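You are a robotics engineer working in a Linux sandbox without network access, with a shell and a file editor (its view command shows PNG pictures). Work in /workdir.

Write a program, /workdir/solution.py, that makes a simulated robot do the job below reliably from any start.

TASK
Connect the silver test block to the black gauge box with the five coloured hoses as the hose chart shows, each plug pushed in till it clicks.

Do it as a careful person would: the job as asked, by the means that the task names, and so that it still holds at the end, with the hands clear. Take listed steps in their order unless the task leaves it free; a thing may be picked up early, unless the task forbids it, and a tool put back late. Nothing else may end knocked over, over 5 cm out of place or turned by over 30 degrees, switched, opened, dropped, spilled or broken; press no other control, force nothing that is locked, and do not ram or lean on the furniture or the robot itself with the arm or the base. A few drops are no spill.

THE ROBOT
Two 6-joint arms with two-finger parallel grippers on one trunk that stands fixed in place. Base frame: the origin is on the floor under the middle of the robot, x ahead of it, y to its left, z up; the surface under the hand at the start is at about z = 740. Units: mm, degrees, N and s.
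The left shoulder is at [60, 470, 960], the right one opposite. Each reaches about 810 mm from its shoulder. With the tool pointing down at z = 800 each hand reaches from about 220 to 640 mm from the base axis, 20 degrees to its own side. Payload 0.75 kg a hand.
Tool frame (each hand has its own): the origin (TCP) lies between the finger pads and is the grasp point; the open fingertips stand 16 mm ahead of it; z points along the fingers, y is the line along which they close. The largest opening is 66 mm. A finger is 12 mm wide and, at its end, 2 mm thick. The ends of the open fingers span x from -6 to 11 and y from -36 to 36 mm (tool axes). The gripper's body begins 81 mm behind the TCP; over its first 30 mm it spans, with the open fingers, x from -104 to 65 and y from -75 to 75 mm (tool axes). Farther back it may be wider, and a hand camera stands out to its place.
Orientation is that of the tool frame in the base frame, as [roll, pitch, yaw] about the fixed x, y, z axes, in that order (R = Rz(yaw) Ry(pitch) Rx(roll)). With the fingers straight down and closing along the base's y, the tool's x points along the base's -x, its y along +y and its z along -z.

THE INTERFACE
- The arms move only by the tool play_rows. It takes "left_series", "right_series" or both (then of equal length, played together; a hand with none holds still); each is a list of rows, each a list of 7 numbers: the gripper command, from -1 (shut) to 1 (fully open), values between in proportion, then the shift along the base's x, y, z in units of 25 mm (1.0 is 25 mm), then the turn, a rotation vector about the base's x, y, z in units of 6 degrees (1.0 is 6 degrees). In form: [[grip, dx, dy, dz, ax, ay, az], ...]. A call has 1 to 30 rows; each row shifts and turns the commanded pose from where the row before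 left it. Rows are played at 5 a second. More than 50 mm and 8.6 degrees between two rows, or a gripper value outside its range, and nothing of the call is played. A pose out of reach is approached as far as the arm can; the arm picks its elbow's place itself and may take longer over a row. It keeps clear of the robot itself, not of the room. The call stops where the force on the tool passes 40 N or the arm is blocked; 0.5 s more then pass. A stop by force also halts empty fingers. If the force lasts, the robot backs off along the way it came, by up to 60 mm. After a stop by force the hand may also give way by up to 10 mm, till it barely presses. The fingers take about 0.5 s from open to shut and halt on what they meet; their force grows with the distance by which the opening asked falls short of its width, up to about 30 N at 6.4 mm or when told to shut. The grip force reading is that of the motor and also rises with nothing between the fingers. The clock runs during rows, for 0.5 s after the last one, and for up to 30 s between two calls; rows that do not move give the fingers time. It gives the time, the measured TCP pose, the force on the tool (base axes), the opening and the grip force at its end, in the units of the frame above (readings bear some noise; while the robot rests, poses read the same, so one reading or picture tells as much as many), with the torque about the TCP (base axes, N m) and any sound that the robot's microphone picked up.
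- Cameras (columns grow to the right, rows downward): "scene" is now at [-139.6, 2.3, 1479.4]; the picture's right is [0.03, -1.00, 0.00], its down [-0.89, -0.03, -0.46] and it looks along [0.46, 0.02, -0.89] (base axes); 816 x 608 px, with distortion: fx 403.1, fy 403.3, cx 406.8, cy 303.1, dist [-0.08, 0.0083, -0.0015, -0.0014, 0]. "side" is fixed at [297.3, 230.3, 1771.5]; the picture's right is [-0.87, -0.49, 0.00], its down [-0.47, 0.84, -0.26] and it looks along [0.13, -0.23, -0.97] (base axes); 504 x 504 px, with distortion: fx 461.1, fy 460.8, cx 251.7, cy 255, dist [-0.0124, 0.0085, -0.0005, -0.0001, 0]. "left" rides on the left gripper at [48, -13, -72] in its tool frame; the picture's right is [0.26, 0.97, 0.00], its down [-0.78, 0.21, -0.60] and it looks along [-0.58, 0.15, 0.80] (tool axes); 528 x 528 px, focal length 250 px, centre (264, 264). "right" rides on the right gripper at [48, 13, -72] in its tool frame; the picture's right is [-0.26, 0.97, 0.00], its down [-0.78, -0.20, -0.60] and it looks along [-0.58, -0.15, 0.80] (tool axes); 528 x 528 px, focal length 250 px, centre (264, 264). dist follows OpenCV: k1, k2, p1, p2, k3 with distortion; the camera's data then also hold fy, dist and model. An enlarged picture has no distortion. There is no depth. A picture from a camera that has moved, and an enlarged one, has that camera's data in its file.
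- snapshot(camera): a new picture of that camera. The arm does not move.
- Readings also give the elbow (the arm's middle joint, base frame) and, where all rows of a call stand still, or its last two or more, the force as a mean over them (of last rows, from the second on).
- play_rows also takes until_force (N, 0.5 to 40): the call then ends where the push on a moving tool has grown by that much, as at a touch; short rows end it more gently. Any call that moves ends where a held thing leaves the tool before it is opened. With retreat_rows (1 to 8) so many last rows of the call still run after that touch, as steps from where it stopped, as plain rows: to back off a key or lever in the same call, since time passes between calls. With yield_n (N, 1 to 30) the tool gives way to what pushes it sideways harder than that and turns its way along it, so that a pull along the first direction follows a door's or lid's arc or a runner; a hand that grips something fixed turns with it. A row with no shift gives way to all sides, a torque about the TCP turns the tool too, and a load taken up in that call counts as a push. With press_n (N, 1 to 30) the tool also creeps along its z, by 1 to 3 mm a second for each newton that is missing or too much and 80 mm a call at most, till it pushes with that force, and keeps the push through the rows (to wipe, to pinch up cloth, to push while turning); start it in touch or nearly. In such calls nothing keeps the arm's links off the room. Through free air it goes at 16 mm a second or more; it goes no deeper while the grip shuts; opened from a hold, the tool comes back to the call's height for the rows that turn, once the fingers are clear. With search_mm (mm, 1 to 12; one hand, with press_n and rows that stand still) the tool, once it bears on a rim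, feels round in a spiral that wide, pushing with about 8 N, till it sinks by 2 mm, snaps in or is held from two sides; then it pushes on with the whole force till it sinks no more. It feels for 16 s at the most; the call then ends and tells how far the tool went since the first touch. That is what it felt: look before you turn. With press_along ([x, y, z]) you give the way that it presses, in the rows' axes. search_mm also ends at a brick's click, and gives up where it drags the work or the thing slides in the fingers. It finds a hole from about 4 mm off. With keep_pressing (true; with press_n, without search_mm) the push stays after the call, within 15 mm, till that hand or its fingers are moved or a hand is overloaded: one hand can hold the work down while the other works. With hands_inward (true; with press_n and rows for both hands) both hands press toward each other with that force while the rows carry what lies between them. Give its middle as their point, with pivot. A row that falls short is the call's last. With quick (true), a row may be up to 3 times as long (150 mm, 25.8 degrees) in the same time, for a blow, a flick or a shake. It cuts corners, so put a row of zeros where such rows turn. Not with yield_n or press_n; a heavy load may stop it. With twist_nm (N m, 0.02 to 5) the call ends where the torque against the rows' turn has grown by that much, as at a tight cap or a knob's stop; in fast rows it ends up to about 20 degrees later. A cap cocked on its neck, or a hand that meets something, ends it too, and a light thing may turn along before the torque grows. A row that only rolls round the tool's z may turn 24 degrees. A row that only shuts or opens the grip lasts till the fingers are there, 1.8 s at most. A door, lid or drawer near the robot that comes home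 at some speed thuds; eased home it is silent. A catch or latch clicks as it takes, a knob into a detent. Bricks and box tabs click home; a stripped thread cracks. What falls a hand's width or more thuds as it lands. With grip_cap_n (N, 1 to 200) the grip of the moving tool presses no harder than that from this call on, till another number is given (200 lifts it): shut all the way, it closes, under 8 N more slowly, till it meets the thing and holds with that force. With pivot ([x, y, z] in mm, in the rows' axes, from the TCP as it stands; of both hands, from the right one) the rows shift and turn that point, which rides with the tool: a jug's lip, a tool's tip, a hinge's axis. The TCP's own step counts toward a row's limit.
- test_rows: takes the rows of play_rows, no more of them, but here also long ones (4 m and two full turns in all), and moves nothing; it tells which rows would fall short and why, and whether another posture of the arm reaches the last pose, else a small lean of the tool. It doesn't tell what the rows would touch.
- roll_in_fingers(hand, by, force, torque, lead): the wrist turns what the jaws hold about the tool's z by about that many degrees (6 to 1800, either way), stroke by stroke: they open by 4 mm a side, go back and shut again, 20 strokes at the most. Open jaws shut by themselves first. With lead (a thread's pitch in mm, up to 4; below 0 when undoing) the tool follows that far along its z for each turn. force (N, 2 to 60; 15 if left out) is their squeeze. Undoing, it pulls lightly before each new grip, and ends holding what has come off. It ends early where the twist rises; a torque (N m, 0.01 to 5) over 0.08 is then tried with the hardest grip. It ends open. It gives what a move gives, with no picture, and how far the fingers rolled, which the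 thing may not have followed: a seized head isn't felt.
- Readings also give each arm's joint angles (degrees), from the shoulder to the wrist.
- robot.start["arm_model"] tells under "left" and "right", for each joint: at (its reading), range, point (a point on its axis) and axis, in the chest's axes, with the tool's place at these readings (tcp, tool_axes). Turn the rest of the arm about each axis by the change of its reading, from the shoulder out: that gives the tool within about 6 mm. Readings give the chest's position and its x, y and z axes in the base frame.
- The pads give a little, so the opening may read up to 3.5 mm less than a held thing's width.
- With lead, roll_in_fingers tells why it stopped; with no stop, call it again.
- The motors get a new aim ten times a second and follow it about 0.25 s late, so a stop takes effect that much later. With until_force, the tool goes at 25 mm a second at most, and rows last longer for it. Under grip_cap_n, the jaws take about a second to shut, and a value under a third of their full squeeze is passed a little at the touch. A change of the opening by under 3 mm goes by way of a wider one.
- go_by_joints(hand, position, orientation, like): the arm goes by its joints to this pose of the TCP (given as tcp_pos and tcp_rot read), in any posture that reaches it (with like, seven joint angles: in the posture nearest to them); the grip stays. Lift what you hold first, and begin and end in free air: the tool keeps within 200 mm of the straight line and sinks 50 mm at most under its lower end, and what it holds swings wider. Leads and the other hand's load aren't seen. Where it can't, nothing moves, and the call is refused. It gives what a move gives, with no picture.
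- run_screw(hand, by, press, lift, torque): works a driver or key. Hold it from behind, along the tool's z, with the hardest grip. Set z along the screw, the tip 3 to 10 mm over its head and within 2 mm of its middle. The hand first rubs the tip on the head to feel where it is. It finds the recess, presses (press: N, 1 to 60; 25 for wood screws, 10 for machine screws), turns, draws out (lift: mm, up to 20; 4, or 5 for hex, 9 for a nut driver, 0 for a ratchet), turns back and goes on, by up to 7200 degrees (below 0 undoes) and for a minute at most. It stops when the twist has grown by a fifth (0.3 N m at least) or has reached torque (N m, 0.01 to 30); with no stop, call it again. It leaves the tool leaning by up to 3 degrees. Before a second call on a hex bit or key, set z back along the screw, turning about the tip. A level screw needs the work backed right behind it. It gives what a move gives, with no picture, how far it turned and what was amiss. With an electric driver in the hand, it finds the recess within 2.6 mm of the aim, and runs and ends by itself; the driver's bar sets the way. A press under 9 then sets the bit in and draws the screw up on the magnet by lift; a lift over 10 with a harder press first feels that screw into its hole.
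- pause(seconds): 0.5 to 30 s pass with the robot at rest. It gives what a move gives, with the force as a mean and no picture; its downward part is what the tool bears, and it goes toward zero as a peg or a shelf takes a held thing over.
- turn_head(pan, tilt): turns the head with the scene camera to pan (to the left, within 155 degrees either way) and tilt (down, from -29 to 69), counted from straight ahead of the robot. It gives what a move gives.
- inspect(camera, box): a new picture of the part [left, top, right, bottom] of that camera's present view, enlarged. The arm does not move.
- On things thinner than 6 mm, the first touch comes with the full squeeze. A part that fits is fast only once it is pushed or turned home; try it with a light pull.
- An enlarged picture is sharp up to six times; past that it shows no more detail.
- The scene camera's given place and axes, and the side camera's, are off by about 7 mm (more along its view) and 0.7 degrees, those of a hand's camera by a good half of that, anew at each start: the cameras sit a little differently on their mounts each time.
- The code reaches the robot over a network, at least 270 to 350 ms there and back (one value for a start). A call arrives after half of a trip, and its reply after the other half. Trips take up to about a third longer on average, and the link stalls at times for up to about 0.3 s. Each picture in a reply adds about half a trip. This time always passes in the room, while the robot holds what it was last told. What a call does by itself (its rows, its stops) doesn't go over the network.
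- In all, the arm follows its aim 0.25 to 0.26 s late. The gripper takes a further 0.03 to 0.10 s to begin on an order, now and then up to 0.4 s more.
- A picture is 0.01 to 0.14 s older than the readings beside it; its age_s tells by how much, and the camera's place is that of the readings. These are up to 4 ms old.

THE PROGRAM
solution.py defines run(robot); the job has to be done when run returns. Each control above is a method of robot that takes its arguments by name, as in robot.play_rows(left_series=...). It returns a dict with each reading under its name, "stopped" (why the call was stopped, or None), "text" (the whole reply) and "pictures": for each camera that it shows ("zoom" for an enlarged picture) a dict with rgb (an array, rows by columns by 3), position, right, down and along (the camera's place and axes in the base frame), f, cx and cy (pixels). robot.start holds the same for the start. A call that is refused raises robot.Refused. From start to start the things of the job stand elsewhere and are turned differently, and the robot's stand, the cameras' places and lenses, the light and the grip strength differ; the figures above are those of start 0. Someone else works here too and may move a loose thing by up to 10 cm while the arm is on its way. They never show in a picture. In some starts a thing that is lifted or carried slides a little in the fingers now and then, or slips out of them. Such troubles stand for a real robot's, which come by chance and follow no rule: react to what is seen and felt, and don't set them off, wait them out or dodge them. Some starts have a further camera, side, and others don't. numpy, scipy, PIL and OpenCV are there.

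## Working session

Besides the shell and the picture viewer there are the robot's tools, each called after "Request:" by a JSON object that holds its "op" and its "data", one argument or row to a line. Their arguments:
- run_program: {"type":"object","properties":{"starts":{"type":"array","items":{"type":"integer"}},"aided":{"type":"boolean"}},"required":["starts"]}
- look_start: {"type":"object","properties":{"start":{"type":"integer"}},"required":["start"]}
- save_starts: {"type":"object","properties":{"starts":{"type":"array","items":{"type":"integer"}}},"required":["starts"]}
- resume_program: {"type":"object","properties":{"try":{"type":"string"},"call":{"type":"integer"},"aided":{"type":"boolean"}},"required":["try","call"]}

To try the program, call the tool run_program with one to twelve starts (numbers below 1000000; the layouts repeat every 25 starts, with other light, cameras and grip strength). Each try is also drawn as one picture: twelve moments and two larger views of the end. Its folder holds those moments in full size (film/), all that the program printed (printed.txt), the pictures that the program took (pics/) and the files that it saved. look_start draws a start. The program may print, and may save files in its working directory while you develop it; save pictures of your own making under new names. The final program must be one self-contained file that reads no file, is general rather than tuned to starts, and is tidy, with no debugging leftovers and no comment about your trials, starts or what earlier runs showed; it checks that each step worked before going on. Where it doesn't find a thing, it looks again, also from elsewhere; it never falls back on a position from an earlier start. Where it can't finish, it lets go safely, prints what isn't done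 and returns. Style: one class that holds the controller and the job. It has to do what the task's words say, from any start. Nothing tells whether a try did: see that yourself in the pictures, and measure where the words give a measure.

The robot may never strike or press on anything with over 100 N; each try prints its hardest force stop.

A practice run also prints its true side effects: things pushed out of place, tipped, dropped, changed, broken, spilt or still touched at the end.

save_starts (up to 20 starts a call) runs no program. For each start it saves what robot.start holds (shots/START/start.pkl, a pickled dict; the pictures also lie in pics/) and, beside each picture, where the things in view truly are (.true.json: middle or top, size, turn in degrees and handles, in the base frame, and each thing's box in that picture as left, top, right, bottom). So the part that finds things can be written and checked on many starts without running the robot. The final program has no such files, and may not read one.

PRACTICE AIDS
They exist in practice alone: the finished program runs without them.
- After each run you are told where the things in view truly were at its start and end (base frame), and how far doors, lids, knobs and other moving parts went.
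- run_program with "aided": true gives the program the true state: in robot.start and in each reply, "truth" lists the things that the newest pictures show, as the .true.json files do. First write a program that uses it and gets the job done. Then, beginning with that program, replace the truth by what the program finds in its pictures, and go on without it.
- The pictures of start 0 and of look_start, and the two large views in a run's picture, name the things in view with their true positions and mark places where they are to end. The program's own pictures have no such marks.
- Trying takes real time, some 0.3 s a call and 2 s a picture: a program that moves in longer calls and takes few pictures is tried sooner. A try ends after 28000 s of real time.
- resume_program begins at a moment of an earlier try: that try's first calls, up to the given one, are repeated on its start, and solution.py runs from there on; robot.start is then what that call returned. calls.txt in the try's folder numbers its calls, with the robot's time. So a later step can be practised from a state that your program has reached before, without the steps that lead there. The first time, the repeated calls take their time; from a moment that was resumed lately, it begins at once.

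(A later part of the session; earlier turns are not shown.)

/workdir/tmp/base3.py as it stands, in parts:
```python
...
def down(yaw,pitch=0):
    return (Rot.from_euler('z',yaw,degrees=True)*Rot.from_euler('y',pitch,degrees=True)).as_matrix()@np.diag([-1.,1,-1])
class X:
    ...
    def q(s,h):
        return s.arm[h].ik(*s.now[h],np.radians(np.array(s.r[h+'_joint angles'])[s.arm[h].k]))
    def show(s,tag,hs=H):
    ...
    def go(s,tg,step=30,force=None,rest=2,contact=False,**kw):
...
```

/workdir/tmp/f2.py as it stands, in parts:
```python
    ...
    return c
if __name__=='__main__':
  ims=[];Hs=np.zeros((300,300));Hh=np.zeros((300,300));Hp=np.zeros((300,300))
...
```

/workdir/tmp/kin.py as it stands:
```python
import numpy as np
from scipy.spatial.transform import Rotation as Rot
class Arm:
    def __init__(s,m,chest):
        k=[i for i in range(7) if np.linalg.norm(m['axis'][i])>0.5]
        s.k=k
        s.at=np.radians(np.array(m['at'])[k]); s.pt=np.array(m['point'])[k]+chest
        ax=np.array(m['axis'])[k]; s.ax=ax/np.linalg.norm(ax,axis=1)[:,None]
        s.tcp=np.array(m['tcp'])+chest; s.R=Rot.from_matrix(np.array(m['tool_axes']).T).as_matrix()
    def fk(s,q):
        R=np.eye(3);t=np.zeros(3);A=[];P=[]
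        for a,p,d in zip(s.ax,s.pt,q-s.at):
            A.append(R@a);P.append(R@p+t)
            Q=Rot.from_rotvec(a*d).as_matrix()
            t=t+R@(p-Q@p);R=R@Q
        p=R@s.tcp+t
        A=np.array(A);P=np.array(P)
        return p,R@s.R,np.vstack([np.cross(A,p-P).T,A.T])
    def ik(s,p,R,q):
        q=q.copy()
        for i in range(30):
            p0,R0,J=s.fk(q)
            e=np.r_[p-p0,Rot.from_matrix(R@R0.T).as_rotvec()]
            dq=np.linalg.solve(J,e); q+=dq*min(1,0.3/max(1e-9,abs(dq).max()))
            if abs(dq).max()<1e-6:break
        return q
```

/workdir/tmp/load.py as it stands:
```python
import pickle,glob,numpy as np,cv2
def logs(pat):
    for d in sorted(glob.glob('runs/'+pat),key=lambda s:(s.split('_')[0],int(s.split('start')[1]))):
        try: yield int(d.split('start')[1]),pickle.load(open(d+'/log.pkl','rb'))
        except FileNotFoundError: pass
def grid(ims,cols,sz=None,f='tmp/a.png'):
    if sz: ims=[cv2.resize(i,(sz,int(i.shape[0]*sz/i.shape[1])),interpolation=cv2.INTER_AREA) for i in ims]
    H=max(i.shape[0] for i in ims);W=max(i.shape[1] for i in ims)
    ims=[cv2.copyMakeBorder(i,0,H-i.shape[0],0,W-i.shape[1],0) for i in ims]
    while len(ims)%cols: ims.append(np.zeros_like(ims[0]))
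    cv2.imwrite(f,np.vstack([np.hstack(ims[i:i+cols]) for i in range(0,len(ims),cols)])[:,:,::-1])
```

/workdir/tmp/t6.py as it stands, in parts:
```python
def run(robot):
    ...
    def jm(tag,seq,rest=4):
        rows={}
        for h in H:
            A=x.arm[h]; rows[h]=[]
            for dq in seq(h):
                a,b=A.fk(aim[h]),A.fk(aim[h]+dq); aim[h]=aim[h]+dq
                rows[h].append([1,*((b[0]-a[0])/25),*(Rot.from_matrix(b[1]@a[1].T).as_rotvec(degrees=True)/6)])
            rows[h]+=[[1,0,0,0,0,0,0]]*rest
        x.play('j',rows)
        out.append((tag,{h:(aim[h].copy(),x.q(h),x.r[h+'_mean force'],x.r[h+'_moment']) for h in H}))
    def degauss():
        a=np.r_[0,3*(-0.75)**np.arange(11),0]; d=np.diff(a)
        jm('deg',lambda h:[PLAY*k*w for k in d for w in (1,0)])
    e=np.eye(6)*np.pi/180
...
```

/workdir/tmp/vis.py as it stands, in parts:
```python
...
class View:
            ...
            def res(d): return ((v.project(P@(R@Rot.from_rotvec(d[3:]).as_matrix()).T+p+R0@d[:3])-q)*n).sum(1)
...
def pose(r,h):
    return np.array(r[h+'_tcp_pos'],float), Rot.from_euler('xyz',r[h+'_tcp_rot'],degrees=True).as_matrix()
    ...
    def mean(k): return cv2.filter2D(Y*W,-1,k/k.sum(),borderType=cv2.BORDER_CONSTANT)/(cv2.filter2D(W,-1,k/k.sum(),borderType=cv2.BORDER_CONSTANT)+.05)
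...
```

View /workdir/tmp/a.png

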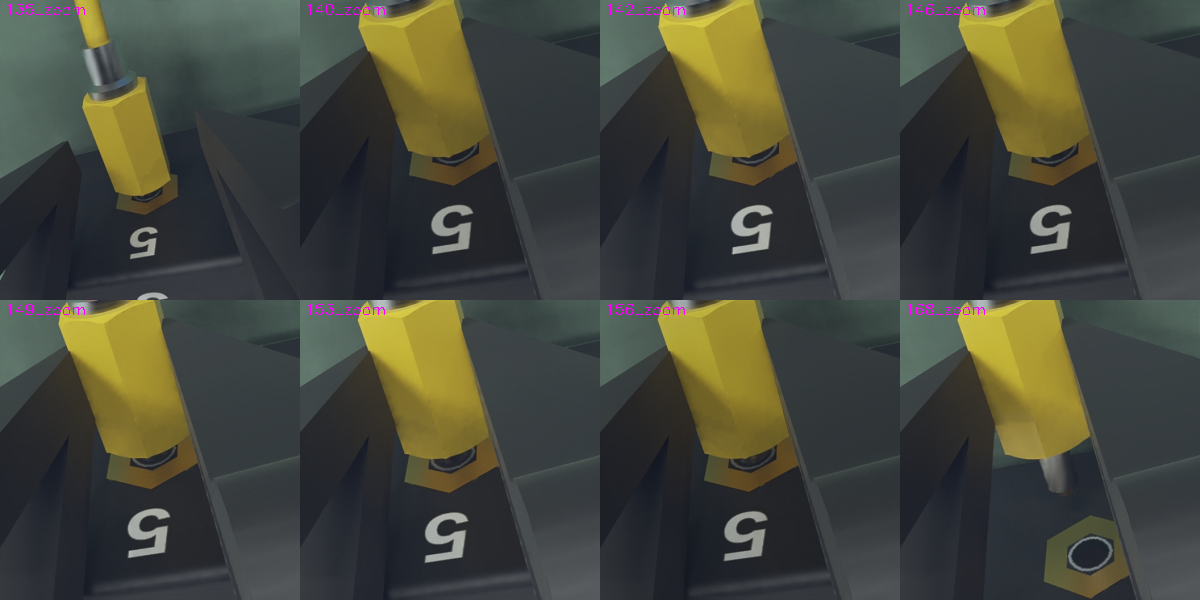

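```bash
cd /workdir; sed -i 's/for w in (1,0)\])/for w in (.5,.5)])/; s/3\*(-0.75)\*\*np.arange(11)/2.2*(-0.75)**np.arange(11)/' tmp/t6.py; cat tmp/kin.py tmp/vis.py tmp/base3.py tmp/t6.py > solution.py
cat >> tmp/load.py <<'E'
def plot(series,title='',w=800,h=220):
    im=np.full((h,w,3),255,np.uint8); a=np.concatenate([np.ravel(s) for s in series]); lo,hi=a.min(),a.max()+1e-9
    st=10**np.floor(np.log10((hi-lo)/2)); st*=5 if (hi-lo)/st>12 else 1
    Y=lambda v:int(h-8-(v-lo)/(hi-lo)*(h-16))
    for g in np.arange(np.ceil(lo/st)*st,hi,st): cv2.line(im,(35,Y(g)),(w,Y(g)),(220,220,220)); cv2.putText(im,'%g'%round(g,3),(0,Y(g)+4),0,.35,(0,0,0))
    for s,c in zip(series,((0,0,255),(255,0,0),(0,160,0),(200,0,200),(0,180,180),(0,0,0))):
        P=np.array([(int(38+i*(w-42)/max(1,len(s)-1)),Y(v)) for i,v in enumerate(s)]); cv2.polylines(im,[P],False,c,1,cv2.LINE_AA)
        for p in P: cv2.circle(im,tuple(map(int,p)),2,c,-1)
    cv2.putText(im,title,(45,14),0,.5,(0,0,0)); return im
E
cat > tmp/k2.py <<'E'
exec(open('tmp/kin.py').read()); exec(open('tmp/load.py').read()); import re,pickle,sys
out,m=pickle.load(open('runs/017_start0/log.pkl','rb')); ims={}
for c,h in enumerate(('left','right')):
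    A=Arm(m[h],np.array([0,0,960.])); aim=np.degrees([o[1][h][0] for o in out]); q=np.degrees([o[1][h][1] for o in out]); T=[]
    for o in out:
        _,qq,F,M=o[1][h]; p,R,J=A.fk(qq); w=p-200*R[:,2]
        Jw=J[:3,:3]+np.cross(J[3:,:3].T,w-p).T
        T.append(-np.r_[Jw.T@F/1000,J[3:,3:].T@M])
    T=np.array(T)
    for r,(j,k) in enumerate(((1,100),(2,190),(4,100))):
        ims[2*r,c]=plot([aim[:,j]-aim[0,j],q[:,j]-aim[0,j]],h+str(j)+' aim(blue) q(red)')
        ims[2*r+1,c]=plot([np.radians(aim[:,j]-q[:,j])*k,T[:,j]],'expected(blue), read torque (red)')
grid([ims[k] for k in sorted(ims)],2)
E
```

```text
(no output)
```

Request:
{"op": "run_program", "data": {
  "starts": [0],
  "aided": true
}}

```text
start 0: the program ran to its end; ended at 227 s after 109 calls; force stops 0; side effects: none; picture: runs/017_start0/film.png
truly, at the start (base frame, mm): blue test hose middle [419.0, 43.0, 743.0]; blue test plug middle [413.0, 317.0, 749.0], turned 9.0 degrees; blue test plug middle [413.0, -231.0, 749.0], turned 169.0 degrees; green test hose middle [271.0, -36.0, 743.0]; green test plug middle [274.0, 238.0, 749.0], turned 170.0 degrees; green test plug middle [268.0, -310.0, 749.0], turned 0.0 degrees; red test hose middle [396.0, -43.0, 743.0]; red test plug middle [402.0, 232.0, 749.0], turned 162.0 degrees; red test plug middle [397.0, -317.0, 749.0], turned 173.0 degrees; yellow test hose middle [449.0, -39.0, 743.0]; yellow test plug middle [458.0, 235.0, 749.0], turned -1.0 degrees; yellow test plug middle [441.0, -313.0, 749.0], turned 1.0 degrees; white test hose middle [328.0, 29.0, 743.0]; white test plug middle [327.0, 304.0, 749.0], turned 171.0 degrees; white test plug middle [329.0, -244.0, 749.0], turned 1.0 degrees; black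 gauge box middle [551.0, -132.0, 776.0], turned -82.0 degrees
truly, at the end (base frame, mm): blue test hose middle [419.0, 43.0, 743.0]; blue test plug middle [413.0, 317.0, 749.0], turned 9.0 degrees; blue test plug middle [413.0, -231.0, 749.0], turned 169.0 degrees; green test hose middle [271.0, -36.0, 743.0]; green test plug middle [274.0, 238.0, 749.0], turned 170.0 degrees; green test plug middle [268.0, -310.0, 749.0], turned 0.0 degrees; red test hose middle [396.0, -43.0, 743.0]; red test plug middle [402.0, 232.0, 749.0], turned 162.0 degrees; red test plug middle [397.0, -317.0, 749.0], turned 173.0 degrees; yellow test hose middle [449.0, -39.0, 743.0]; yellow test plug middle [458.0, 235.0, 749.0], turned -1.0 degrees; yellow test plug middle [441.0, -313.0, 749.0], turned 1.0 degrees; white test hose middle [328.0, 29.0, 743.0]; white test plug middle [327.0, 304.0, 749.0], turned 171.0 degrees; white test plug middle [329.0, -244.0, 749.0], turned 1.0 degrees; silver test block middle [569.0, 182.0, 773.0], turned -83.0 degrees
```

```bash
cd /workdir; python3 tmp/k2.py
```

```text
(no output)
```

View /workdir/tmp/a.png

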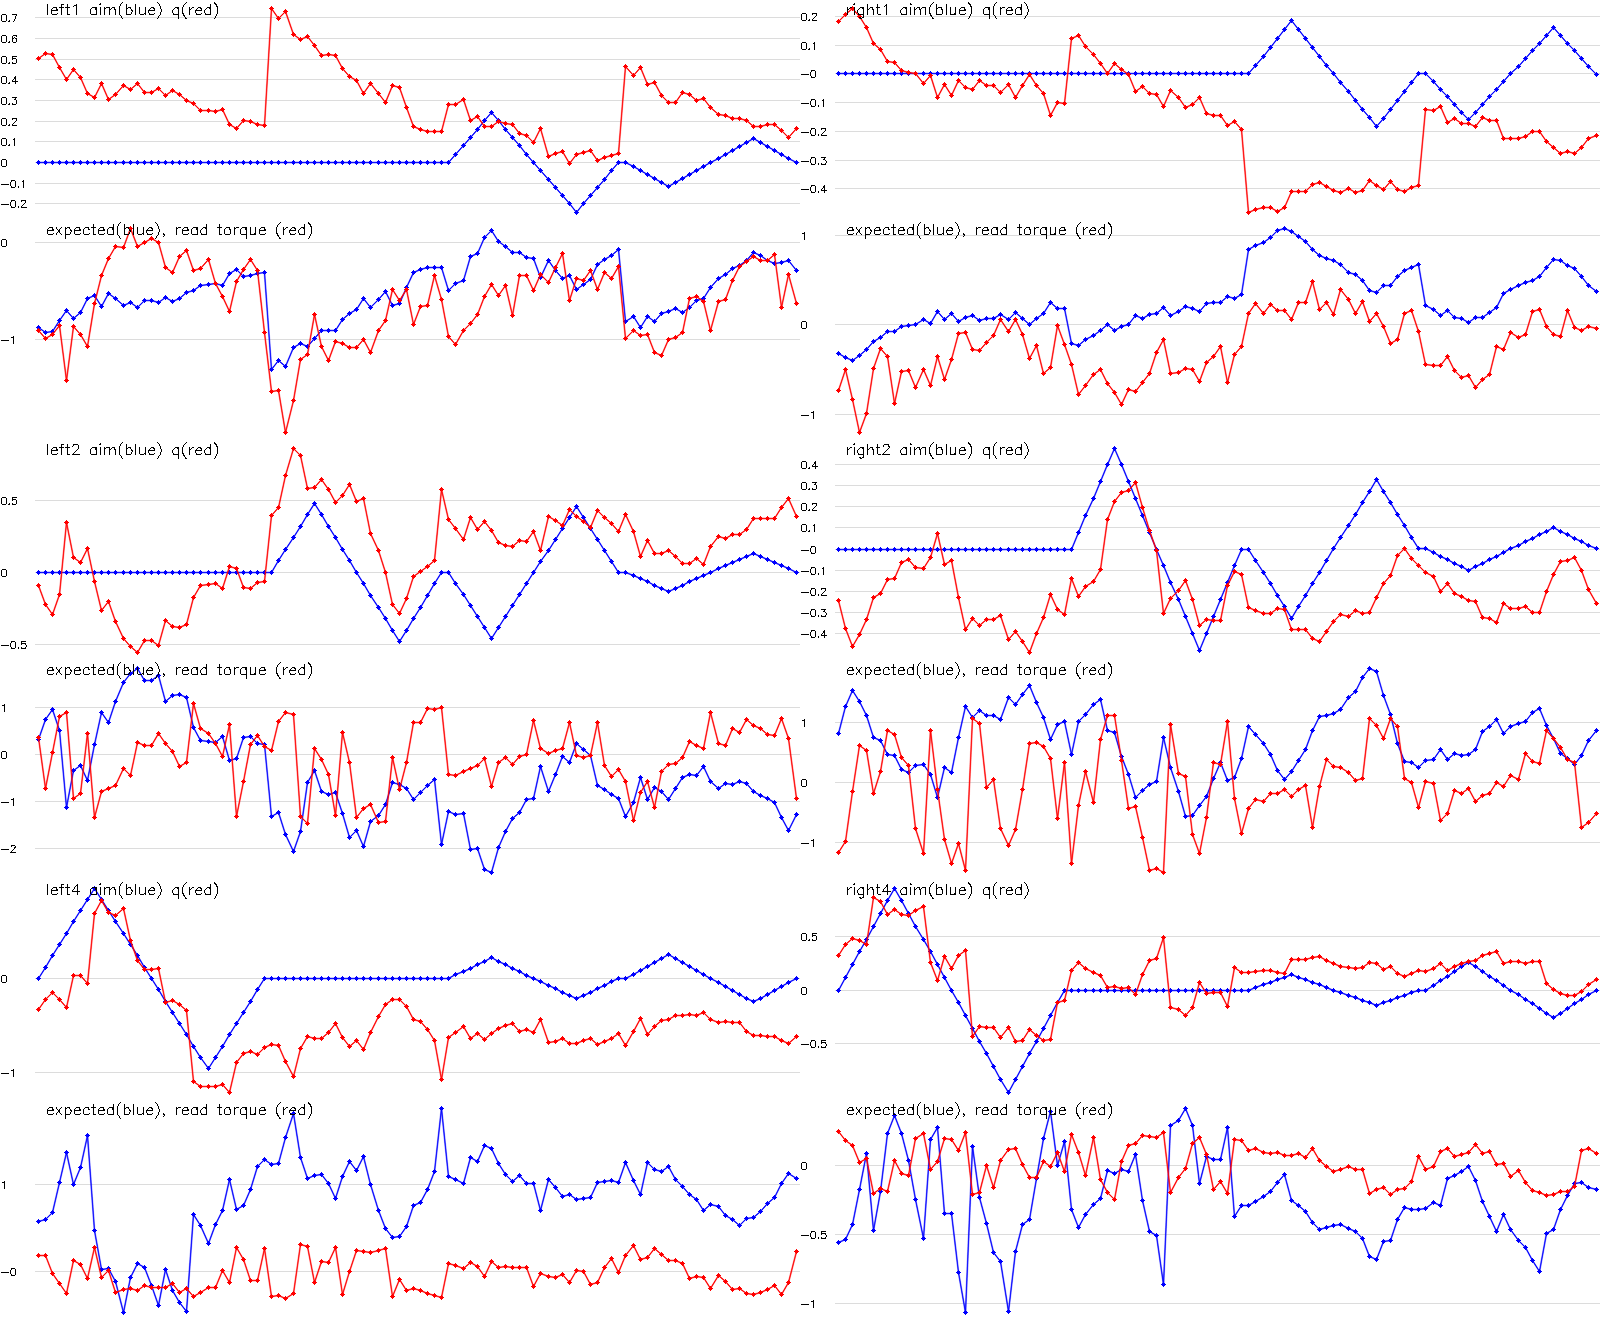

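```bash
cd /workdir; cat > tmp/k3.py <<'E'
exec(open('tmp/kin.py').read()); exec(open('tmp/vis.py').read()); exec(open('tmp/base3.py').read()); import re,pickle,sys,os
out,m=pickle.load(open('runs/017_start0/log.pkl','rb'))
st=pickle.load(open('shots/0/start.pkl','rb'))
class Rb:
    start=st
    def play_rows(s,**k): s.k=k; return st
os.chdir('/tmp'); rb=Rb(); x=X(rb); x.go({'left':([490,120,860],down(0)),'right':([480,-250,860],down(0))})
h=sys.argv[1]; A=x.arm[h]; p,R=pose(st,h)
for r in rb.k[h+'_series']: p=p+25*np.array(r[1:4]); R=Rot.from_rotvec(6*np.array(r[4:]),degrees=True).as_matrix()@R
a0=A.fk(out[0][1][h][0])
for tag,o in out:
    aim,q,F,M=o[h]; a=A.fk(aim); pp,RR,J=A.fk(q); w=pp-200*RR[:,2]; Jw=J[:3,:3]+np.cross(J[3:,:3].T,w-pp).T
    T=-np.r_[Jw.T@F/1000,J[3:,3:].T@M]
    est=q+T/[150,100,190,60,60,30]; pe,Re,_=A.fk(est)
    if tag!='z': print(tag[:3],p+a[0]-a0[0],Rot.from_matrix(a[1]@a0[1].T@R@down(0).T).as_euler('xyz',degrees=True),' est',np.round(pe,1),Rot.from_matrix(Re@down(0).T).as_euler('xyz',degrees=True))
E
python3 tmp/k3.py right
```

```text
deg [ 481.48 -250.02  852.49] [-0.08  0.48 -0.05]  est [ 479.1 -251.4  852. ] [0.   0.9  0.02]
wri [ 481.11 -250.21  852.5 ] [-0.13  0.59 -0.05]  est [ 479.  -251.3  851. ] [-0.02  1.03 -0.06]
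wri [ 480.74 -250.4   852.51] [-0.18  0.69 -0.05]  est [ 478.  -251.   851.6] [-0.05  1.05 -0.01]
wri [ 480.36 -250.59  852.52] [-0.24  0.8  -0.05]  est [ 477.4 -251.5  852.3] [ 0.02  0.97 -0.05]
wri [ 479.99 -250.78  852.53] [-0.29  0.91 -0.05]  est [ 477.3 -252.1  851.4] [-0.04  1.08 -0.08]
wri [ 479.62 -250.97  852.54] [-0.35  1.01 -0.05]  est [ 476.5 -251.7  850. ] [-0.02  1.45 -0.14]
wri [ 479.24 -251.16  852.55] [-0.4   1.12 -0.05]  est [ 475.7 -252.2  848.6] [-0.04  1.7  -0.15]
wri [ 478.87 -251.34  852.57] [-0.46  1.23 -0.05]  est [ 475.  -252.9  848. ] [-0.1   1.72 -0.36]
wri [ 478.5  -251.53  852.58] [-0.51  1.34 -0.05]  est [ 474.8 -253.   850.6] [-0.23  1.58 -0.06]
wri [ 478.87 -251.34  852.57] [-0.46  1.23 -0.05]  est [ 475.2 -252.9  849.3] [-0.23  1.58 -0.04]
wri [ 479.24 -251.16  852.55] [-0.4   1.12 -0.05]  est [ 475.4 -252.8  849.5] [-0.21  1.53 -0.07]
wri [ 479.62 -250.97  852.54] [-0.35  1.01 -0.05]  est [ 476.9 -253.1  852. ] [-0.14  1.38 -0.07]
wri [ 479.99 -250.78  852.53] [-0.29  0.91 -0.05]  est [ 476.9 -252.2  852. ] [-0.14  1.4  -0.02]
wri [ 480.36 -250.59  852.52] [-0.24  0.8  -0.05]  est [ 475.9 -252.7  849.5] [-0.01  1.27 -0.14]
wri [ 480.74 -250.4   852.51] [-0.18  0.69 -0.05]  est [ 477.6 -253.1  849.4] [ 0.12  1.12 -0.44]
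wri [ 481.11 -250.21  852.5 ] [-0.13  0.59 -0.05]  est [ 478.2 -251.9  852.1] [ 0.13  1.01 -0.21]
wri [ 481.48 -250.02  852.49] [-0.08  0.48 -0.05]  est [ 478.4 -250.3  851.8] [ 0.24  0.92 -0.17]
wri [ 481.86 -249.84  852.48] [-0.02  0.37 -0.06]  est [ 478.6 -251.1  850.4] [ 0.16  1.09 -0.15]
wri [ 482.23 -249.65  852.47] [ 0.03  0.26 -0.06]  est [ 480.1 -251.4  851.8] [ 0.27  0.99 -0.35]
wri [ 482.6  -249.46  852.47] [ 0.09  0.16 -0.06]  est [ 479.4 -250.7  849. ] [ 0.47  0.49 -0.27]
wri [ 482.98 -249.27  852.46] [ 0.14  0.05 -0.06]  est [ 479.2 -250.3  849.1] [ 0.45  0.56 -0.14]
wri [ 483.35 -249.08  852.46] [ 0.19 -0.06 -0.06]  est [ 480.4 -250.5  850.2] [ 0.48  0.48 -0.3 ]
wri [ 483.73 -248.89  852.46] [ 0.25 -0.16 -0.06]  est [ 480.6 -250.3  849.6] [ 0.51  0.42 -0.28]
wri [ 484.1  -248.71  852.45] [ 0.3  -0.27 -0.06]  est [ 481.3 -250.   850. ] [ 0.48  0.36 -0.25]
wri [ 484.47 -248.52  852.45] [ 0.36 -0.38 -0.07]  est [ 482.  -249.8  851.3] [ 0.55  0.3  -0.31]
wri [ 484.1  -248.71  852.45] [ 0.3  -0.27 -0.06]  est [ 481.5 -249.7  850.5] [ 0.57  0.34 -0.22]
wri [ 483.73 -248.89  852.46] [ 0.25 -0.16 -0.06]  est [ 481.2 -249.9  850.3] [ 0.57  0.34 -0.26]
wri [ 483.35 -249.08  852.46] [ 0.19 -0.06 -0.06]  est [ 480.6 -250.7  850.4] [ 0.54  0.4  -0.22]
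wri [ 482.98 -249.27  852.46] [ 0.14  0.05 -0.06]  est [ 480.1 -250.7  849.6] [ 0.53  0.49 -0.25]
wri [ 482.6  -249.46  852.47] [ 0.09  0.16 -0.06]  est [ 480.  -250.7  851. ] [ 0.56  0.41 -0.18]
wri [ 482.23 -249.65  852.47] [ 0.03  0.26 -0.06]  est [ 479.8 -250.7  851.1] [ 0.5   0.36 -0.23]
wri [ 481.86 -249.84  852.48] [-0.02  0.37 -0.06]  est [ 479.5 -250.   850.3] [ 0.4   0.73 -0.27]
wri [ 481.48 -250.02  852.49] [-0.08  0.48 -0.05]  est [ 478.9 -250.9  850.1] [ 0.35  0.75 -0.24]
deg [ 481.48 -250.02  852.49] [-0.08  0.48 -0.05]  est [ 479.2 -251.6  850.9] [ 0.25  1.02 -0.09]
elb [ 481.06 -250.24  852.12] [-0.11  0.55 -0.06]  est [ 478.8 -252.3  851.4] [ 0.28  1.01 -0.1 ]
elb [ 480.65 -250.45  851.76] [-0.15  0.62 -0.06]  est [ 478.  -252.   850.2] [ 0.31  1.06 -0.11]
elb [ 480.22 -250.67  851.39] [-0.19  0.69 -0.06]  est [ 477.7 -251.6  850.5] [0.07 1.09 0.06]
elb [ 479.8  -250.88  851.03] [-0.22  0.76 -0.06]  est [ 476.5 -251.7  848.7] [0.05 1.14 0.09]
elb [ 479.38 -251.1   850.66] [-0.26  0.83 -0.06]  est [ 475.5 -252.3  848.1] [0.08 1.18 0.06]
elb [ 478.96 -251.32  850.3 ] [-0.3   0.91 -0.06]  est [ 475.2 -252.4  847.9] [0.01 1.18 0.13]
elb [ 479.38 -251.1   850.66] [-0.26  0.83 -0.06]  est [ 476.  -253.   849.6] [0.   1.13 0.15]
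elb [ 479.8  -250.88  851.03] [-0.22  0.76 -0.06]  est [ 476.7 -252.7  850. ] [ 0.05  1.13 -0.  ]
elb [ 480.22 -250.67  851.39] [-0.19  0.69 -0.06]  est [ 476.8 -252.7  850.4] [0.06 1.03 0.02]
elb [ 480.65 -250.45  851.76] [-0.15  0.62 -0.06]  est [ 477.1 -252.   851. ] [0.07 1.09 0.14]
elb [ 481.06 -250.24  852.12] [-0.11  0.55 -0.06]  est [ 478.3 -251.8  852. ] [0.12 0.99 0.1 ]
elb [ 481.48 -250.02  852.49] [-0.08  0.48 -0.05]  est [ 478.5 -251.7  851.4] [ 0.07  1.02 -0.  ]
elb [ 481.9  -249.81  852.86] [-0.04  0.41 -0.05]  est [ 479.1 -250.9  852.5] [0.14 1.02 0.08]
elb [ 482.32 -249.6   853.22] [-0.    0.34 -0.05]  est [ 478.7 -251.6  850. ] [0.3  0.62 0.05]
elb [ 482.74 -249.38  853.59] [ 0.03  0.27 -0.05]  est [ 479.3 -250.8  851.1] [ 0.42  0.53 -0.21]
elb [ 483.16 -249.17  853.96] [ 0.07  0.19 -0.05]  est [ 479.4 -251.3  851.1] [ 0.47  0.58 -0.15]
elb [ 483.57 -248.95  854.33] [ 0.11  0.12 -0.05]  est [ 480.4 -250.3  852.8] [0.49 0.46 0.03]
elb [ 483.99 -248.74  854.7 ] [ 0.14  0.05 -0.05]  est [ 480.8 -250.3  854.2] [ 0.48  0.46 -0.06]
elb [ 483.57 -248.95  854.33] [ 0.11  0.12 -0.05]  est [ 480.4 -250.6  852.7] [ 0.49  0.51 -0.03]
elb [ 483.16 -249.17  853.96] [ 0.07  0.19 -0.05]  est [ 479.6 -250.9  851.2] [0.43 0.57 0.01]
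elb [ 482.74 -249.38  853.59] [ 0.03  0.27 -0.05]  est [ 479.5 -251.2  850.7] [ 0.4   0.67 -0.05]
elb [ 482.32 -249.6   853.22] [-0.    0.34 -0.05]  est [ 478.5 -251.4  851.1] [ 0.43  0.57 -0.04]
elb [ 481.9  -249.81  852.86] [-0.04  0.41 -0.05]  est [ 477.6 -252.2  851. ] [0.16 1.13 0.03]
elb [ 481.48 -250.02  852.49] [-0.08  0.48 -0.05]  est [ 478.6 -251.3  851.7] [ 0.2   0.9  -0.01]
deg [ 481.48 -250.02  852.49] [-0.08  0.48 -0.05]  est [ 479.5 -251.9  852.5] [0.29 0.75 0.07]
x [ 481.68 -250.02  852.49] [-0.08  0.48 -0.05]  est [ 478.9 -251.5  851.7] [0.25 0.87 0.08]
x [ 481.88 -250.02  852.49] [-0.08  0.48 -0.05]  est [ 479.4 -251.7  852.3] [0.28 0.76 0.08]
x [ 482.08 -250.02  852.49] [-0.08  0.48 -0.05]  est [ 478.8 -251.3  851.7] [0.25 0.85 0.08]
x [ 482.28 -250.02  852.49] [-0.08  0.48 -0.05]  est [ 479.  -251.8  852. ] [0.26 0.82 0.05]
x [ 482.48 -250.02  852.49] [-0.08  0.48 -0.05]  est [ 478.8 -251.5  851.8] [0.27 0.83 0.1 ]
x [ 482.68 -250.02  852.49] [-0.08  0.48 -0.05]  est [ 479.2 -251.4  852.5] [0.31 0.84 0.01]
x [ 482.48 -250.02  852.49] [-0.08  0.48 -0.05]  est [ 478.8 -251.7  851.4] [0.22 0.97 0.08]
x [ 482.28 -250.02  852.49] [-0.08  0.48 -0.05]  est [ 478.9 -251.8  851.3] [ 0.25  0.98 -0.02]
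x [ 482.08 -250.02  852.49] [-0.08  0.48 -0.05]  est [ 479.5 -251.1  851.2] [0.27 0.97 0.02]
x [ 481.88 -250.03  852.49] [-0.08  0.48 -0.05]  est [ 478.8 -250.9  851.7] [0.28 0.91 0.13]
x [ 481.68 -250.03  852.49] [-0.08  0.48 -0.05]  est [ 478.3 -251.9  850.6] [0.2  1.03 0.08]
x [ 481.48 -250.03  852.49] [-0.08  0.48 -0.05]  est [ 478.8 -252.2  851.2] [0.26 0.9  0.06]
x [ 481.28 -250.03  852.49] [-0.08  0.48 -0.05]  est [ 478.2 -251.8  849.9] [0.19 1.05 0.09]
x [ 481.08 -250.03  852.49] [-0.08  0.48 -0.05]  est [ 478.2 -251.4  850.4] [0.22 0.99 0.13]
x [ 480.88 -250.03  852.49] [-0.08  0.48 -0.05]  est [ 478.5 -251.1  851.4] [0.27 0.84 0.24]
x [ 480.68 -250.03  852.49] [-0.08  0.48 -0.05]  est [ 478.7 -251.7  850.7] [0.25 0.93 0.08]
x [ 480.48 -250.03  852.49] [-0.08  0.48 -0.05]  est [ 477.2 -251.5  850. ] [0.25 1.04 0.08]
x [ 480.28 -250.03  852.49] [-0.08  0.48 -0.05]  est [ 477.  -252.   849.6] [0.08 1.06 0.19]
x [ 480.48 -250.03  852.49] [-0.08  0.48 -0.05]  est [ 477.4 -252.   850.3] [0.18 0.96 0.  ]
x [ 480.68 -250.03  852.49] [-0.08  0.48 -0.05]  est [ 476.6 -251.7  850.4] [0.22 1.01 0.11]
x [ 480.88 -250.03  852.49] [-0.08  0.48 -0.05]  est [ 476.5 -251.9  850.1] [0.17 1.02 0.08]
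x [ 481.08 -250.03  852.49] [-0.08  0.48 -0.05]  est [ 477.4 -251.3  849.9] [0.25 0.95 0.14]
x [ 481.28 -250.03  852.49] [-0.08  0.48 -0.05]  est [ 477.5 -251.3  849.9] [0.23 0.99 0.05]
x [ 481.48 -250.03  852.49] [-0.08  0.48 -0.05]  est [ 477.9 -251.   851.7] [0.25 0.9  0.17]
deg [ 481.48 -250.03  852.49] [-0.08  0.48 -0.05]  est [ 477.8 -251.5  850.8] [ 0.18  0.93 -0.09]
```

```bash
cd /workdir; cat > tmp/t7.py <<'E'
import pickle
def down(yaw,pitch=0):
    return (Rot.from_euler('z',yaw,degrees=True)*Rot.from_euler('y',pitch,degrees=True)).as_matrix()@np.diag([-1.,1,-1])
def run(robot):
    H=('left','right'); r=robot.start; cmd={h:pose(r,h) for h in H}; out=[(dict(cmd),{k:v for k,v in r.items() if k!='pictures'})]; rng=np.random.default_rng(1)
    def go(tg):
        n=max(int(max(np.linalg.norm(tg[h][0]-cmd[h][0])/25,np.degrees(Rot.from_matrix(tg[h][1]@cmd[h][1].T).magnitude())/6))+1 for h in H)
        rows={h+'_series':[[1.,*map(float,(tg[h][0]-cmd[h][0])/25/n),*map(float,Rot.from_matrix(tg[h][1]@cmd[h][1].T).as_rotvec(degrees=True)/6/n)]]*n+[[1,0,0,0,0,0,0]]*3 for h in H}
        r=robot.play_rows(**rows); cmd.update(tg); out.append((dict(cmd),{k:v for k,v in r.items() if k not in('pictures','truth','arm_model')}))
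    for base in ({'left':([400,280,850],down(90,0)),'right':([330,-290,850],down(-80,-10))},{'left':([490,120,850],down(7,0)),'right':([480,-250,850],down(17,-12))},{'left':([540,130,850],down(-18,-20)),'right':([530,-60,850],down(-12,-22))}):
        for i in range(45):
            s=(1,2.5)[i%15>9]
            go({h:(np.array(base[h][0])+rng.normal(0,1.3*s,3),Rot.from_rotvec(rng.normal(0,.4*s,3),degrees=True).as_matrix()@base[h][1]) for h in H})
    pickle.dump(out,open('log.pkl','wb'))
E
cat tmp/kin.py tmp/vis.py tmp/t7.py > solution.py
```

```text
(no output)
```

Request:
{"op": "run_program", "data": {
  "starts": [0,1],
  "aided": true
}}

```text
start 0: the program ran to its end; ended at 236 s after 135 calls; force stops 0; side effects: none; picture: runs/018_start0/film.png
truly, at the start (base frame, mm): blue test hose middle [419.0, 43.0, 743.0]; blue test plug middle [413.0, 317.0, 749.0], turned 9.0 degrees; blue test plug middle [413.0, -231.0, 749.0], turned 169.0 degrees; green test hose middle [271.0, -36.0, 743.0]; green test plug middle [274.0, 238.0, 749.0], turned 170.0 degrees; green test plug middle [268.0, -310.0, 749.0], turned 0.0 degrees; red test hose middle [396.0, -43.0, 743.0]; red test plug middle [402.0, 232.0, 749.0], turned 162.0 degrees; red test plug middle [397.0, -317.0, 749.0], turned 173.0 degrees; yellow test hose middle [449.0, -39.0, 743.0]; yellow test plug middle [458.0, 235.0, 749.0], turned -1.0 degrees; yellow test plug middle [441.0, -313.0, 749.0], turned 1.0 degrees; white test hose middle [328.0, 29.0, 743.0]; white test plug middle [327.0, 304.0, 749.0], turned 171.0 degrees; white test plug middle [329.0, -244.0, 749.0], turned 1.0 degrees; black gauge box middle [551.0, -132.0, 776.0], turned -82.0 degrees
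truly, at the end (base frame, mm): blue test hose middle [419.0, 43.0, 743.0]; blue test plug middle [413.0, 317.0, 749.0], turned 9.0 degrees; blue test plug middle [413.0, -231.0, 749.0], turned 169.0 degrees; green test hose middle [271.0, -36.0, 743.0]; green test plug middle [274.0, 238.0, 749.0], turned 170.0 degrees; green test plug middle [268.0, -310.0, 749.0], turned 0.0 degrees; red test hose middle [396.0, -43.0, 743.0]; red test plug middle [402.0, 232.0, 749.0], turned 162.0 degrees; red test plug middle [397.0, -317.0, 749.0], turned 173.0 degrees; yellow test hose middle [449.0, -39.0, 743.0]; yellow test plug middle [458.0, 235.0, 749.0], turned -1.0 degrees; yellow test plug middle [441.0, -313.0, 749.0], turned 1.0 degrees; white test hose middle [328.0, 29.0, 743.0]; white test plug middle [327.0, 304.0, 749.0], turned 171.0 degrees; white test plug middle [329.0, -244.0, 749.0], turned 1.0 degrees; silver test block middle [569.0, 182.0, 773.0], turned -83.0 degrees

start 1: the program ran to its end; ended at 234 s after 135 calls; force stops 0; side effects: none; picture: runs/018_start1/film.png
truly, at the start (base frame, mm): blue test hose middle [451.0, -59.0, 744.0]; blue test plug middle [507.0, 206.0, 748.0], turned -179.0 degrees; blue test plug middle [425.0, -326.0, 747.0], turned 10.0 degrees; green test hose middle [304.0, -88.0, 743.0]; green test plug middle [289.0, 185.0, 749.0], turned 174.0 degrees; green test plug middle [319.0, -362.0, 749.0], turned 4.0 degrees; red test hose middle [385.0, -81.0, 743.0]; red test plug middle [379.0, 193.0, 749.0], turned 5.0 degrees; red test plug middle [391.0, -355.0, 749.0], turned 2.0 degrees; yellow test hose middle [463.0, -45.0, 743.0]; yellow test plug middle [462.0, 229.0, 749.0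], turned -179.0 degrees; yellow test plug middle [462.0, -319.0, 749.0], turned 1.0 degrees; white test hose middle [360.0, -14.0, 743.0]; white test plug middle [366.0, 260.0, 749.0], turned 153.0 degrees; white test plug middle [353.0, -288.0, 749.0], turned 0.0 degrees; silver test block middle [612.0, 133.0, 773.0], turned -78.0 degrees
truly, at the end (base frame, mm): blue test hose middle [451.0, -59.0, 744.0]; blue test plug middle [507.0, 206.0, 748.0], turned -179.0 degrees; blue test plug middle [425.0, -326.0, 747.0], turned 10.0 degrees; green test hose middle [304.0, -88.0, 743.0]; green test plug middle [289.0, 185.0, 749.0], turned 174.0 degrees; green test plug middle [319.0, -362.0, 749.0], turned 4.0 degrees; red test hose middle [385.0, -81.0, 743.0]; red test plug middle [379.0, 193.0, 749.0], turned 5.0 degrees; red test plug middle [391.0, -355.0, 749.0], turned 2.0 degrees; yellow test hose middle [463.0, -45.0, 743.0]; yellow test plug middle [462.0, 229.0, 749.0], turned -179.0 degrees; yellow test plug middle [462.0, -319.0, 749.0], turned 1.0 degrees; white test hose middle [360.0, -14.0, 743.0]; white test plug middle [366.0, 260.0, 749.0], turned 153.0 degrees; white test plug middle [353.0, -288.0, 749.0], turned 0.0 degrees; silver test block middle [612.0, 133.0, 773.0], turned -78.0 degrees
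```

```bash
cd /workdir; cat > tmp/k4.py <<'E'
exec(open('tmp/kin.py').read()); exec(open('tmp/vis.py').read()); exec(open('tmp/load.py').read()); import pickle,sys
def gs(z,y,first='z'):
    if first=='z': z=z/np.linalg.norm(z); y=y-z*(y@z); y/=np.linalg.norm(y)
    return np.c_[np.cross(y,z),y,z]
def gx(z,x):
    z=z/np.linalg.norm(z); x=x-z*(x@z); x/=np.linalg.norm(x); return np.c_[x,np.cross(z,x),z]
def svd(M): u,s,v=np.linalg.svd(M); return u@v
RH={'none':lambda R:R,'zy':lambda R:gs(np.round(R[:,2],2),np.round(R[:,1],2)),'zx':lambda R:gx(np.round(R[:,2],2),np.round(R[:,0],2)),'svd':lambda R:svd(np.round(R,2)),
 'rpy':lambda R:Rot.from_euler('xyz',np.round(Rot.from_matrix(R).as_euler('xyz'),2)).as_matrix(),
 'rpy.5':lambda R:Rot.from_euler('xyz',np.round(2*Rot.from_matrix(R).as_euler('xyz',degrees=True))/2,degrees=True).as_matrix(),
 'rv':lambda R:Rot.from_rotvec(np.round(Rot.from_matrix(R).as_rotvec(),2)).as_matrix(),
 'q':lambda R:Rot.from_quat(np.round(Rot.from_matrix(R).as_quat(),2)).as_matrix()}
PH={'none':lambda p:p,'1':np.round}
def data(out,h):
    A=Arm(out[0][1]['arm_model'][h],np.array([0,0,960.])); Q=[];T=[]
    for c,r in out[1:]:
        q=A.ik(*pose(r,h),np.radians(np.array(r[h+'_joint angles'])[A.k])); pp,RR,J=A.fk(q); w=pp-200*RR[:,2]; Jw=J[:3,:3]+np.cross(J[3:,:3].T,w-pp).T
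        Q.append(q);T.append(-np.r_[Jw.T@r[h+'_mean force']/1000,J[3:,3:].T@r[h+'_moment']])
    return A,np.array(Q),np.array(T)
if __name__=='__main__':
  for st,out in logs('018*'):
    for h in('left','right'):
        A,Q,T=data(out,h); B=np.repeat(np.eye(3),45,0)
        for rn,rf in RH.items():
            for pn,pf in PH.items():
                if pn=='1' and st: continue
                E=np.degrees(np.array([A.ik(pf(c[h][0]),rf(c[h][1]),q) for (c,r),q in zip(out[1:],Q)])-Q); res=[];ks=[]
                for j in range(6):
                    X=np.c_[T[:,j],B]; co=np.linalg.lstsq(X,E[:,j],rcond=None)[0]; res.append(np.std(E[:,j]-X@co)); ks.append(57.3/co[0])
                print(st,h,rn,pn,np.round(res,3),np.round(ks))
E
python3 tmp/k4.py
```

```text
0 left none none [0.1  0.24 0.29 0.17 0.27 0.27] [ 96.  91. 185.  36.  64.  99.]
0 left none 1 [0.1  0.26 0.31 0.18 0.27 0.27] [ 98.  91. 181.  36.  63.  98.]
0 left zy none [0.12 0.26 0.34 0.27 0.34 0.36] [ 93.  90. 182.  38.  62.  98.]
0 left zy 1 [0.12 0.27 0.36 0.27 0.35 0.36] [ 95.  90. 178.  38.  62.  97.]
0 left zx none [0.12 0.26 0.34 0.27 0.34 0.36] [ 93.  90. 182.  38.  62.  90.]
0 left zx 1 [0.12 0.27 0.36 0.27 0.35 0.36] [ 95.  90. 178.  38.  62.  89.]
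0 left svd none [0.12 0.26 0.33 0.26 0.33 0.35] [ 92.  90. 177.  38.  63.  81.]
0 left svd 1 [0.12 0.27 0.35 0.26 0.34 0.35] [ 94.  90. 173.  38.  62.  80.]
0 left rpy none [0.12 0.26 0.35 0.28 0.36 0.39] [ 97.  93. 195.  38.  72.  88.]
0 left rpy 1 [0.12 0.27 0.36 0.28 0.36 0.39] [100.  92. 190.  38.  71.  87.]
0 left rpy.5 none [0.11 0.28 0.35 0.24 0.36 0.35] [ 98.  91. 173.  40.  54.  74.]
0 left rpy.5 1 [0.11 0.29 0.36 0.24 0.36 0.35] [101.  91. 169.  40.  54.  73.]
0 left rv none [0.11 0.27 0.35 0.25 0.35 0.33] [ 94.  91. 173.  42.  60.  54.]
0 left rv 1 [0.11 0.28 0.37 0.25 0.36 0.33] [ 96.  91. 169.  42.  59.  53.]
0 left q none [0.16 0.31 0.51 0.44 0.56 0.51] [ 95.  92. 217.  60.  87.  58.]
0 left q 1 [0.16 0.31 0.5  0.44 0.55 0.51] [ 97.  91. 210.  60.  86.  58.]
0 right none none [0.11 0.25 0.33 0.18 0.26 0.28] [ 115.   88.  168.   27.   57. -103.]
0 right none 1 [0.12 0.26 0.35 0.18 0.27 0.28] [ 116.   88.  164.   27.   57. -115.]
0 right zy none [0.13 0.29 0.45 0.29 0.42 0.38] [125.  87. 156.  30.  58. 633.]
0 right zy 1 [0.13 0.31 0.47 0.29 0.43 0.38] [126.  87. 152.  30.  57. 397.]
0 right zx none [0.13 0.29 0.45 0.29 0.42 0.37] [ 125.   87.  156.   30.   58. -131.]
0 right zx 1 [0.13 0.31 0.47 0.29 0.43 0.37] [ 126.   87.  152.   30.   57. -149.]
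0 right svd none [0.12 0.29 0.41 0.24 0.36 0.32] [  120.    88.   157.    31.    51. -1814.]
0 right svd 1 [0.12 0.3  0.44 0.24 0.37 0.32] [ 121.   88.  153.   32.   51. 2488.]
0 right rpy none [0.12 0.3  0.47 0.26 0.42 0.34] [113.  86. 158.  28.  49. 106.]
0 right rpy 1 [0.12 0.31 0.47 0.26 0.42 0.34] [114.  86. 155.  28.  48.  97.]
0 right rpy.5 none [0.14 0.28 0.39 0.27 0.35 0.39] [ 114.   89.  156.   26.   52. -125.]
0 right rpy.5 1 [0.14 0.29 0.41 0.28 0.35 0.4 ] [ 115.   88.  153.   26.   52. -142.]
0 right rv none [0.12 0.29 0.45 0.26 0.37 0.33] [117.  87. 175.  29.  61. -92.]
0 right rv 1 [0.13 0.3  0.47 0.26 0.38 0.33] [ 118.   86.  171.   29.   60. -101.]
0 right q none [0.19 0.31 0.5  0.48 0.55 0.58] [102.  92. 197.  26.  67. 630.]
0 right q 1 [0.2  0.32 0.51 0.48 0.54 0.58] [103.  92. 191.  26.  66. 404.]
1 left none none [0.09 0.21 0.22 0.17 0.23 0.24] [  96.   90.  183.   31.   62. -111.]
1 left zy none [0.11 0.25 0.34 0.28 0.38 0.32] [ 93.  90. 189.  44.  69. 858.]
1 left zx none [0.11 0.25 0.34 0.28 0.38 0.34] [ 93.  90. 189.  44.  69.  97.]
1 left svd none [0.11 0.24 0.31 0.25 0.34 0.31] [  93.   90.  180.   38.   63. -377.]
1 left rpy none [0.11 0.23 0.29 0.26 0.33 0.34] [ 94.  91. 194.  31.  68. -88.]
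1 left rpy.5 none [0.1  0.25 0.3  0.24 0.32 0.33] [  98.   90.  176.   36.   54. -105.]
1 left rv none [0.11 0.22 0.23 0.25 0.26 0.33] [  95.   89.  172.   34.   56. -217.]
1 left q none [0.16 0.28 0.47 0.44 0.55 0.48] [ 99.  92. 200.  50.  71.  52.]
1 right none none [0.09 0.25 0.32 0.18 0.26 0.29] [ 103.   91.  164.   30.   60. -171.]
1 right zy none [0.11 0.28 0.36 0.25 0.32 0.37] [ 108.   90.  151.   32.   51. -234.]
1 right zx none [0.11 0.28 0.36 0.25 0.32 0.36] [ 108.   90.  151.   32.   51. -385.]
1 right svd none [0.1  0.28 0.35 0.21 0.29 0.31] [ 107.   92.  151.   33.   51. -216.]
1 right rpy none [0.1  0.31 0.45 0.25 0.39 0.35] [  99.   89.  152.   27.   53. -494.]
1 right rpy.5 none [0.12 0.29 0.4  0.25 0.35 0.39] [ 98.  91. 151.  26.  54. -88.]
1 right rv none [0.11 0.28 0.42 0.26 0.36 0.34] [105.  88. 168.  35.  60. 316.]
1 right q none [0.2  0.32 0.52 0.48 0.57 0.61] [ 98.  93. 193.  27.  78. 109.]
```

```bash
cd /workdir; cat >> tmp/load.py <<'E'
def scat(x,y,title='',w=400,h=260):
    im=np.full((h,w,3),255,np.uint8)
    def ax(a,n):
        lo,hi=a.min(),a.max()+1e-9; st=10**np.floor(np.log10((hi-lo)/2)); st*=5 if (hi-lo)/st>12 else 1
        return (lambda v:(v-lo)/(hi-lo)*(n-50)+35),np.arange(np.ceil(lo/st)*st,hi,st)
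    X,gx=ax(x,w);Y,gy=ax(y,h)
    for g in gx: cv2.line(im,(int(X(g)),0),(int(X(g)),h-15),(225,225,225)); cv2.putText(im,'%g'%round(g,3),(int(X(g))-8,h-4),0,.33,(0,0,0))
    for g in gy: cv2.line(im,(30,h-int(Y(g))),(w,h-int(Y(g))),(225,225,225)); cv2.putText(im,'%g'%round(g,3),(0,h-int(Y(g))+4),0,.33,(0,0,0))
    for a,b in zip(x,y): cv2.circle(im,(int(X(a)),h-int(Y(b))),2,(0,0,255),-1)
    cv2.putText(im,title,(45,12),0,.45,(0,0,0)); return im
E
cat > tmp/k5.py <<'E'
exec(open('tmp/k4.py').read().split("if __name__")[0])
K=np.array([100,90,175,32,60,1e3]); ims=[]
for st,out in logs('018_start0'):
    for h,sl in (('left',slice(45,90)),('left',slice(0,45)),('right',slice(45,90))):
        A,Q,T=data(out,h); C=[c[h] for c,r in out[1:]][sl]; P=[A.fk(q+t/K) for q,t in zip(Q[sl],T[sl])]
        R0=Rot.from_matrix([c[1] for c in C]).mean()
        c=np.array([np.r_[p,(Rot.from_matrix(R)*R0.inv()).as_rotvec(degrees=True)] for p,R in C]); e=np.array([np.r_[p,(Rot.from_matrix(R)*R0.inv()).as_rotvec(degrees=True)] for p,R,_ in P])
        print((e-c).mean(0),(e-c).std(0))
        for j in (0,3,4,5): ims.append(scat(c[:,j],e[:,j]-c[:,j],h+' %d'%j))
        for j in (3,4): ims.append(scat(np.diff(c[:,j]),(e[:,j]-c[:,j])[1:],h+' vs step %d'%j))
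        for j in (3,4): ims.append(scat(np.diff(c[:,j]),np.diff(e[:,j]),h+' step vs step %d'%j))
grid(ims,4)
E
python3 tmp/k5.py
```

```text
[-4.16  3.83 -5.15  0.04  0.48  0.01] [0.84 0.92 2.24 0.19 0.21 0.26]
[-3.25  2.67  1.37  1.18 -0.12 -0.07] [0.77 0.73 1.45 0.17 0.25 0.23]
[-2.04 -1.68 -2.14  0.4   0.58  0.11] [0.76 0.84 1.46 0.12 0.2  0.21]
```

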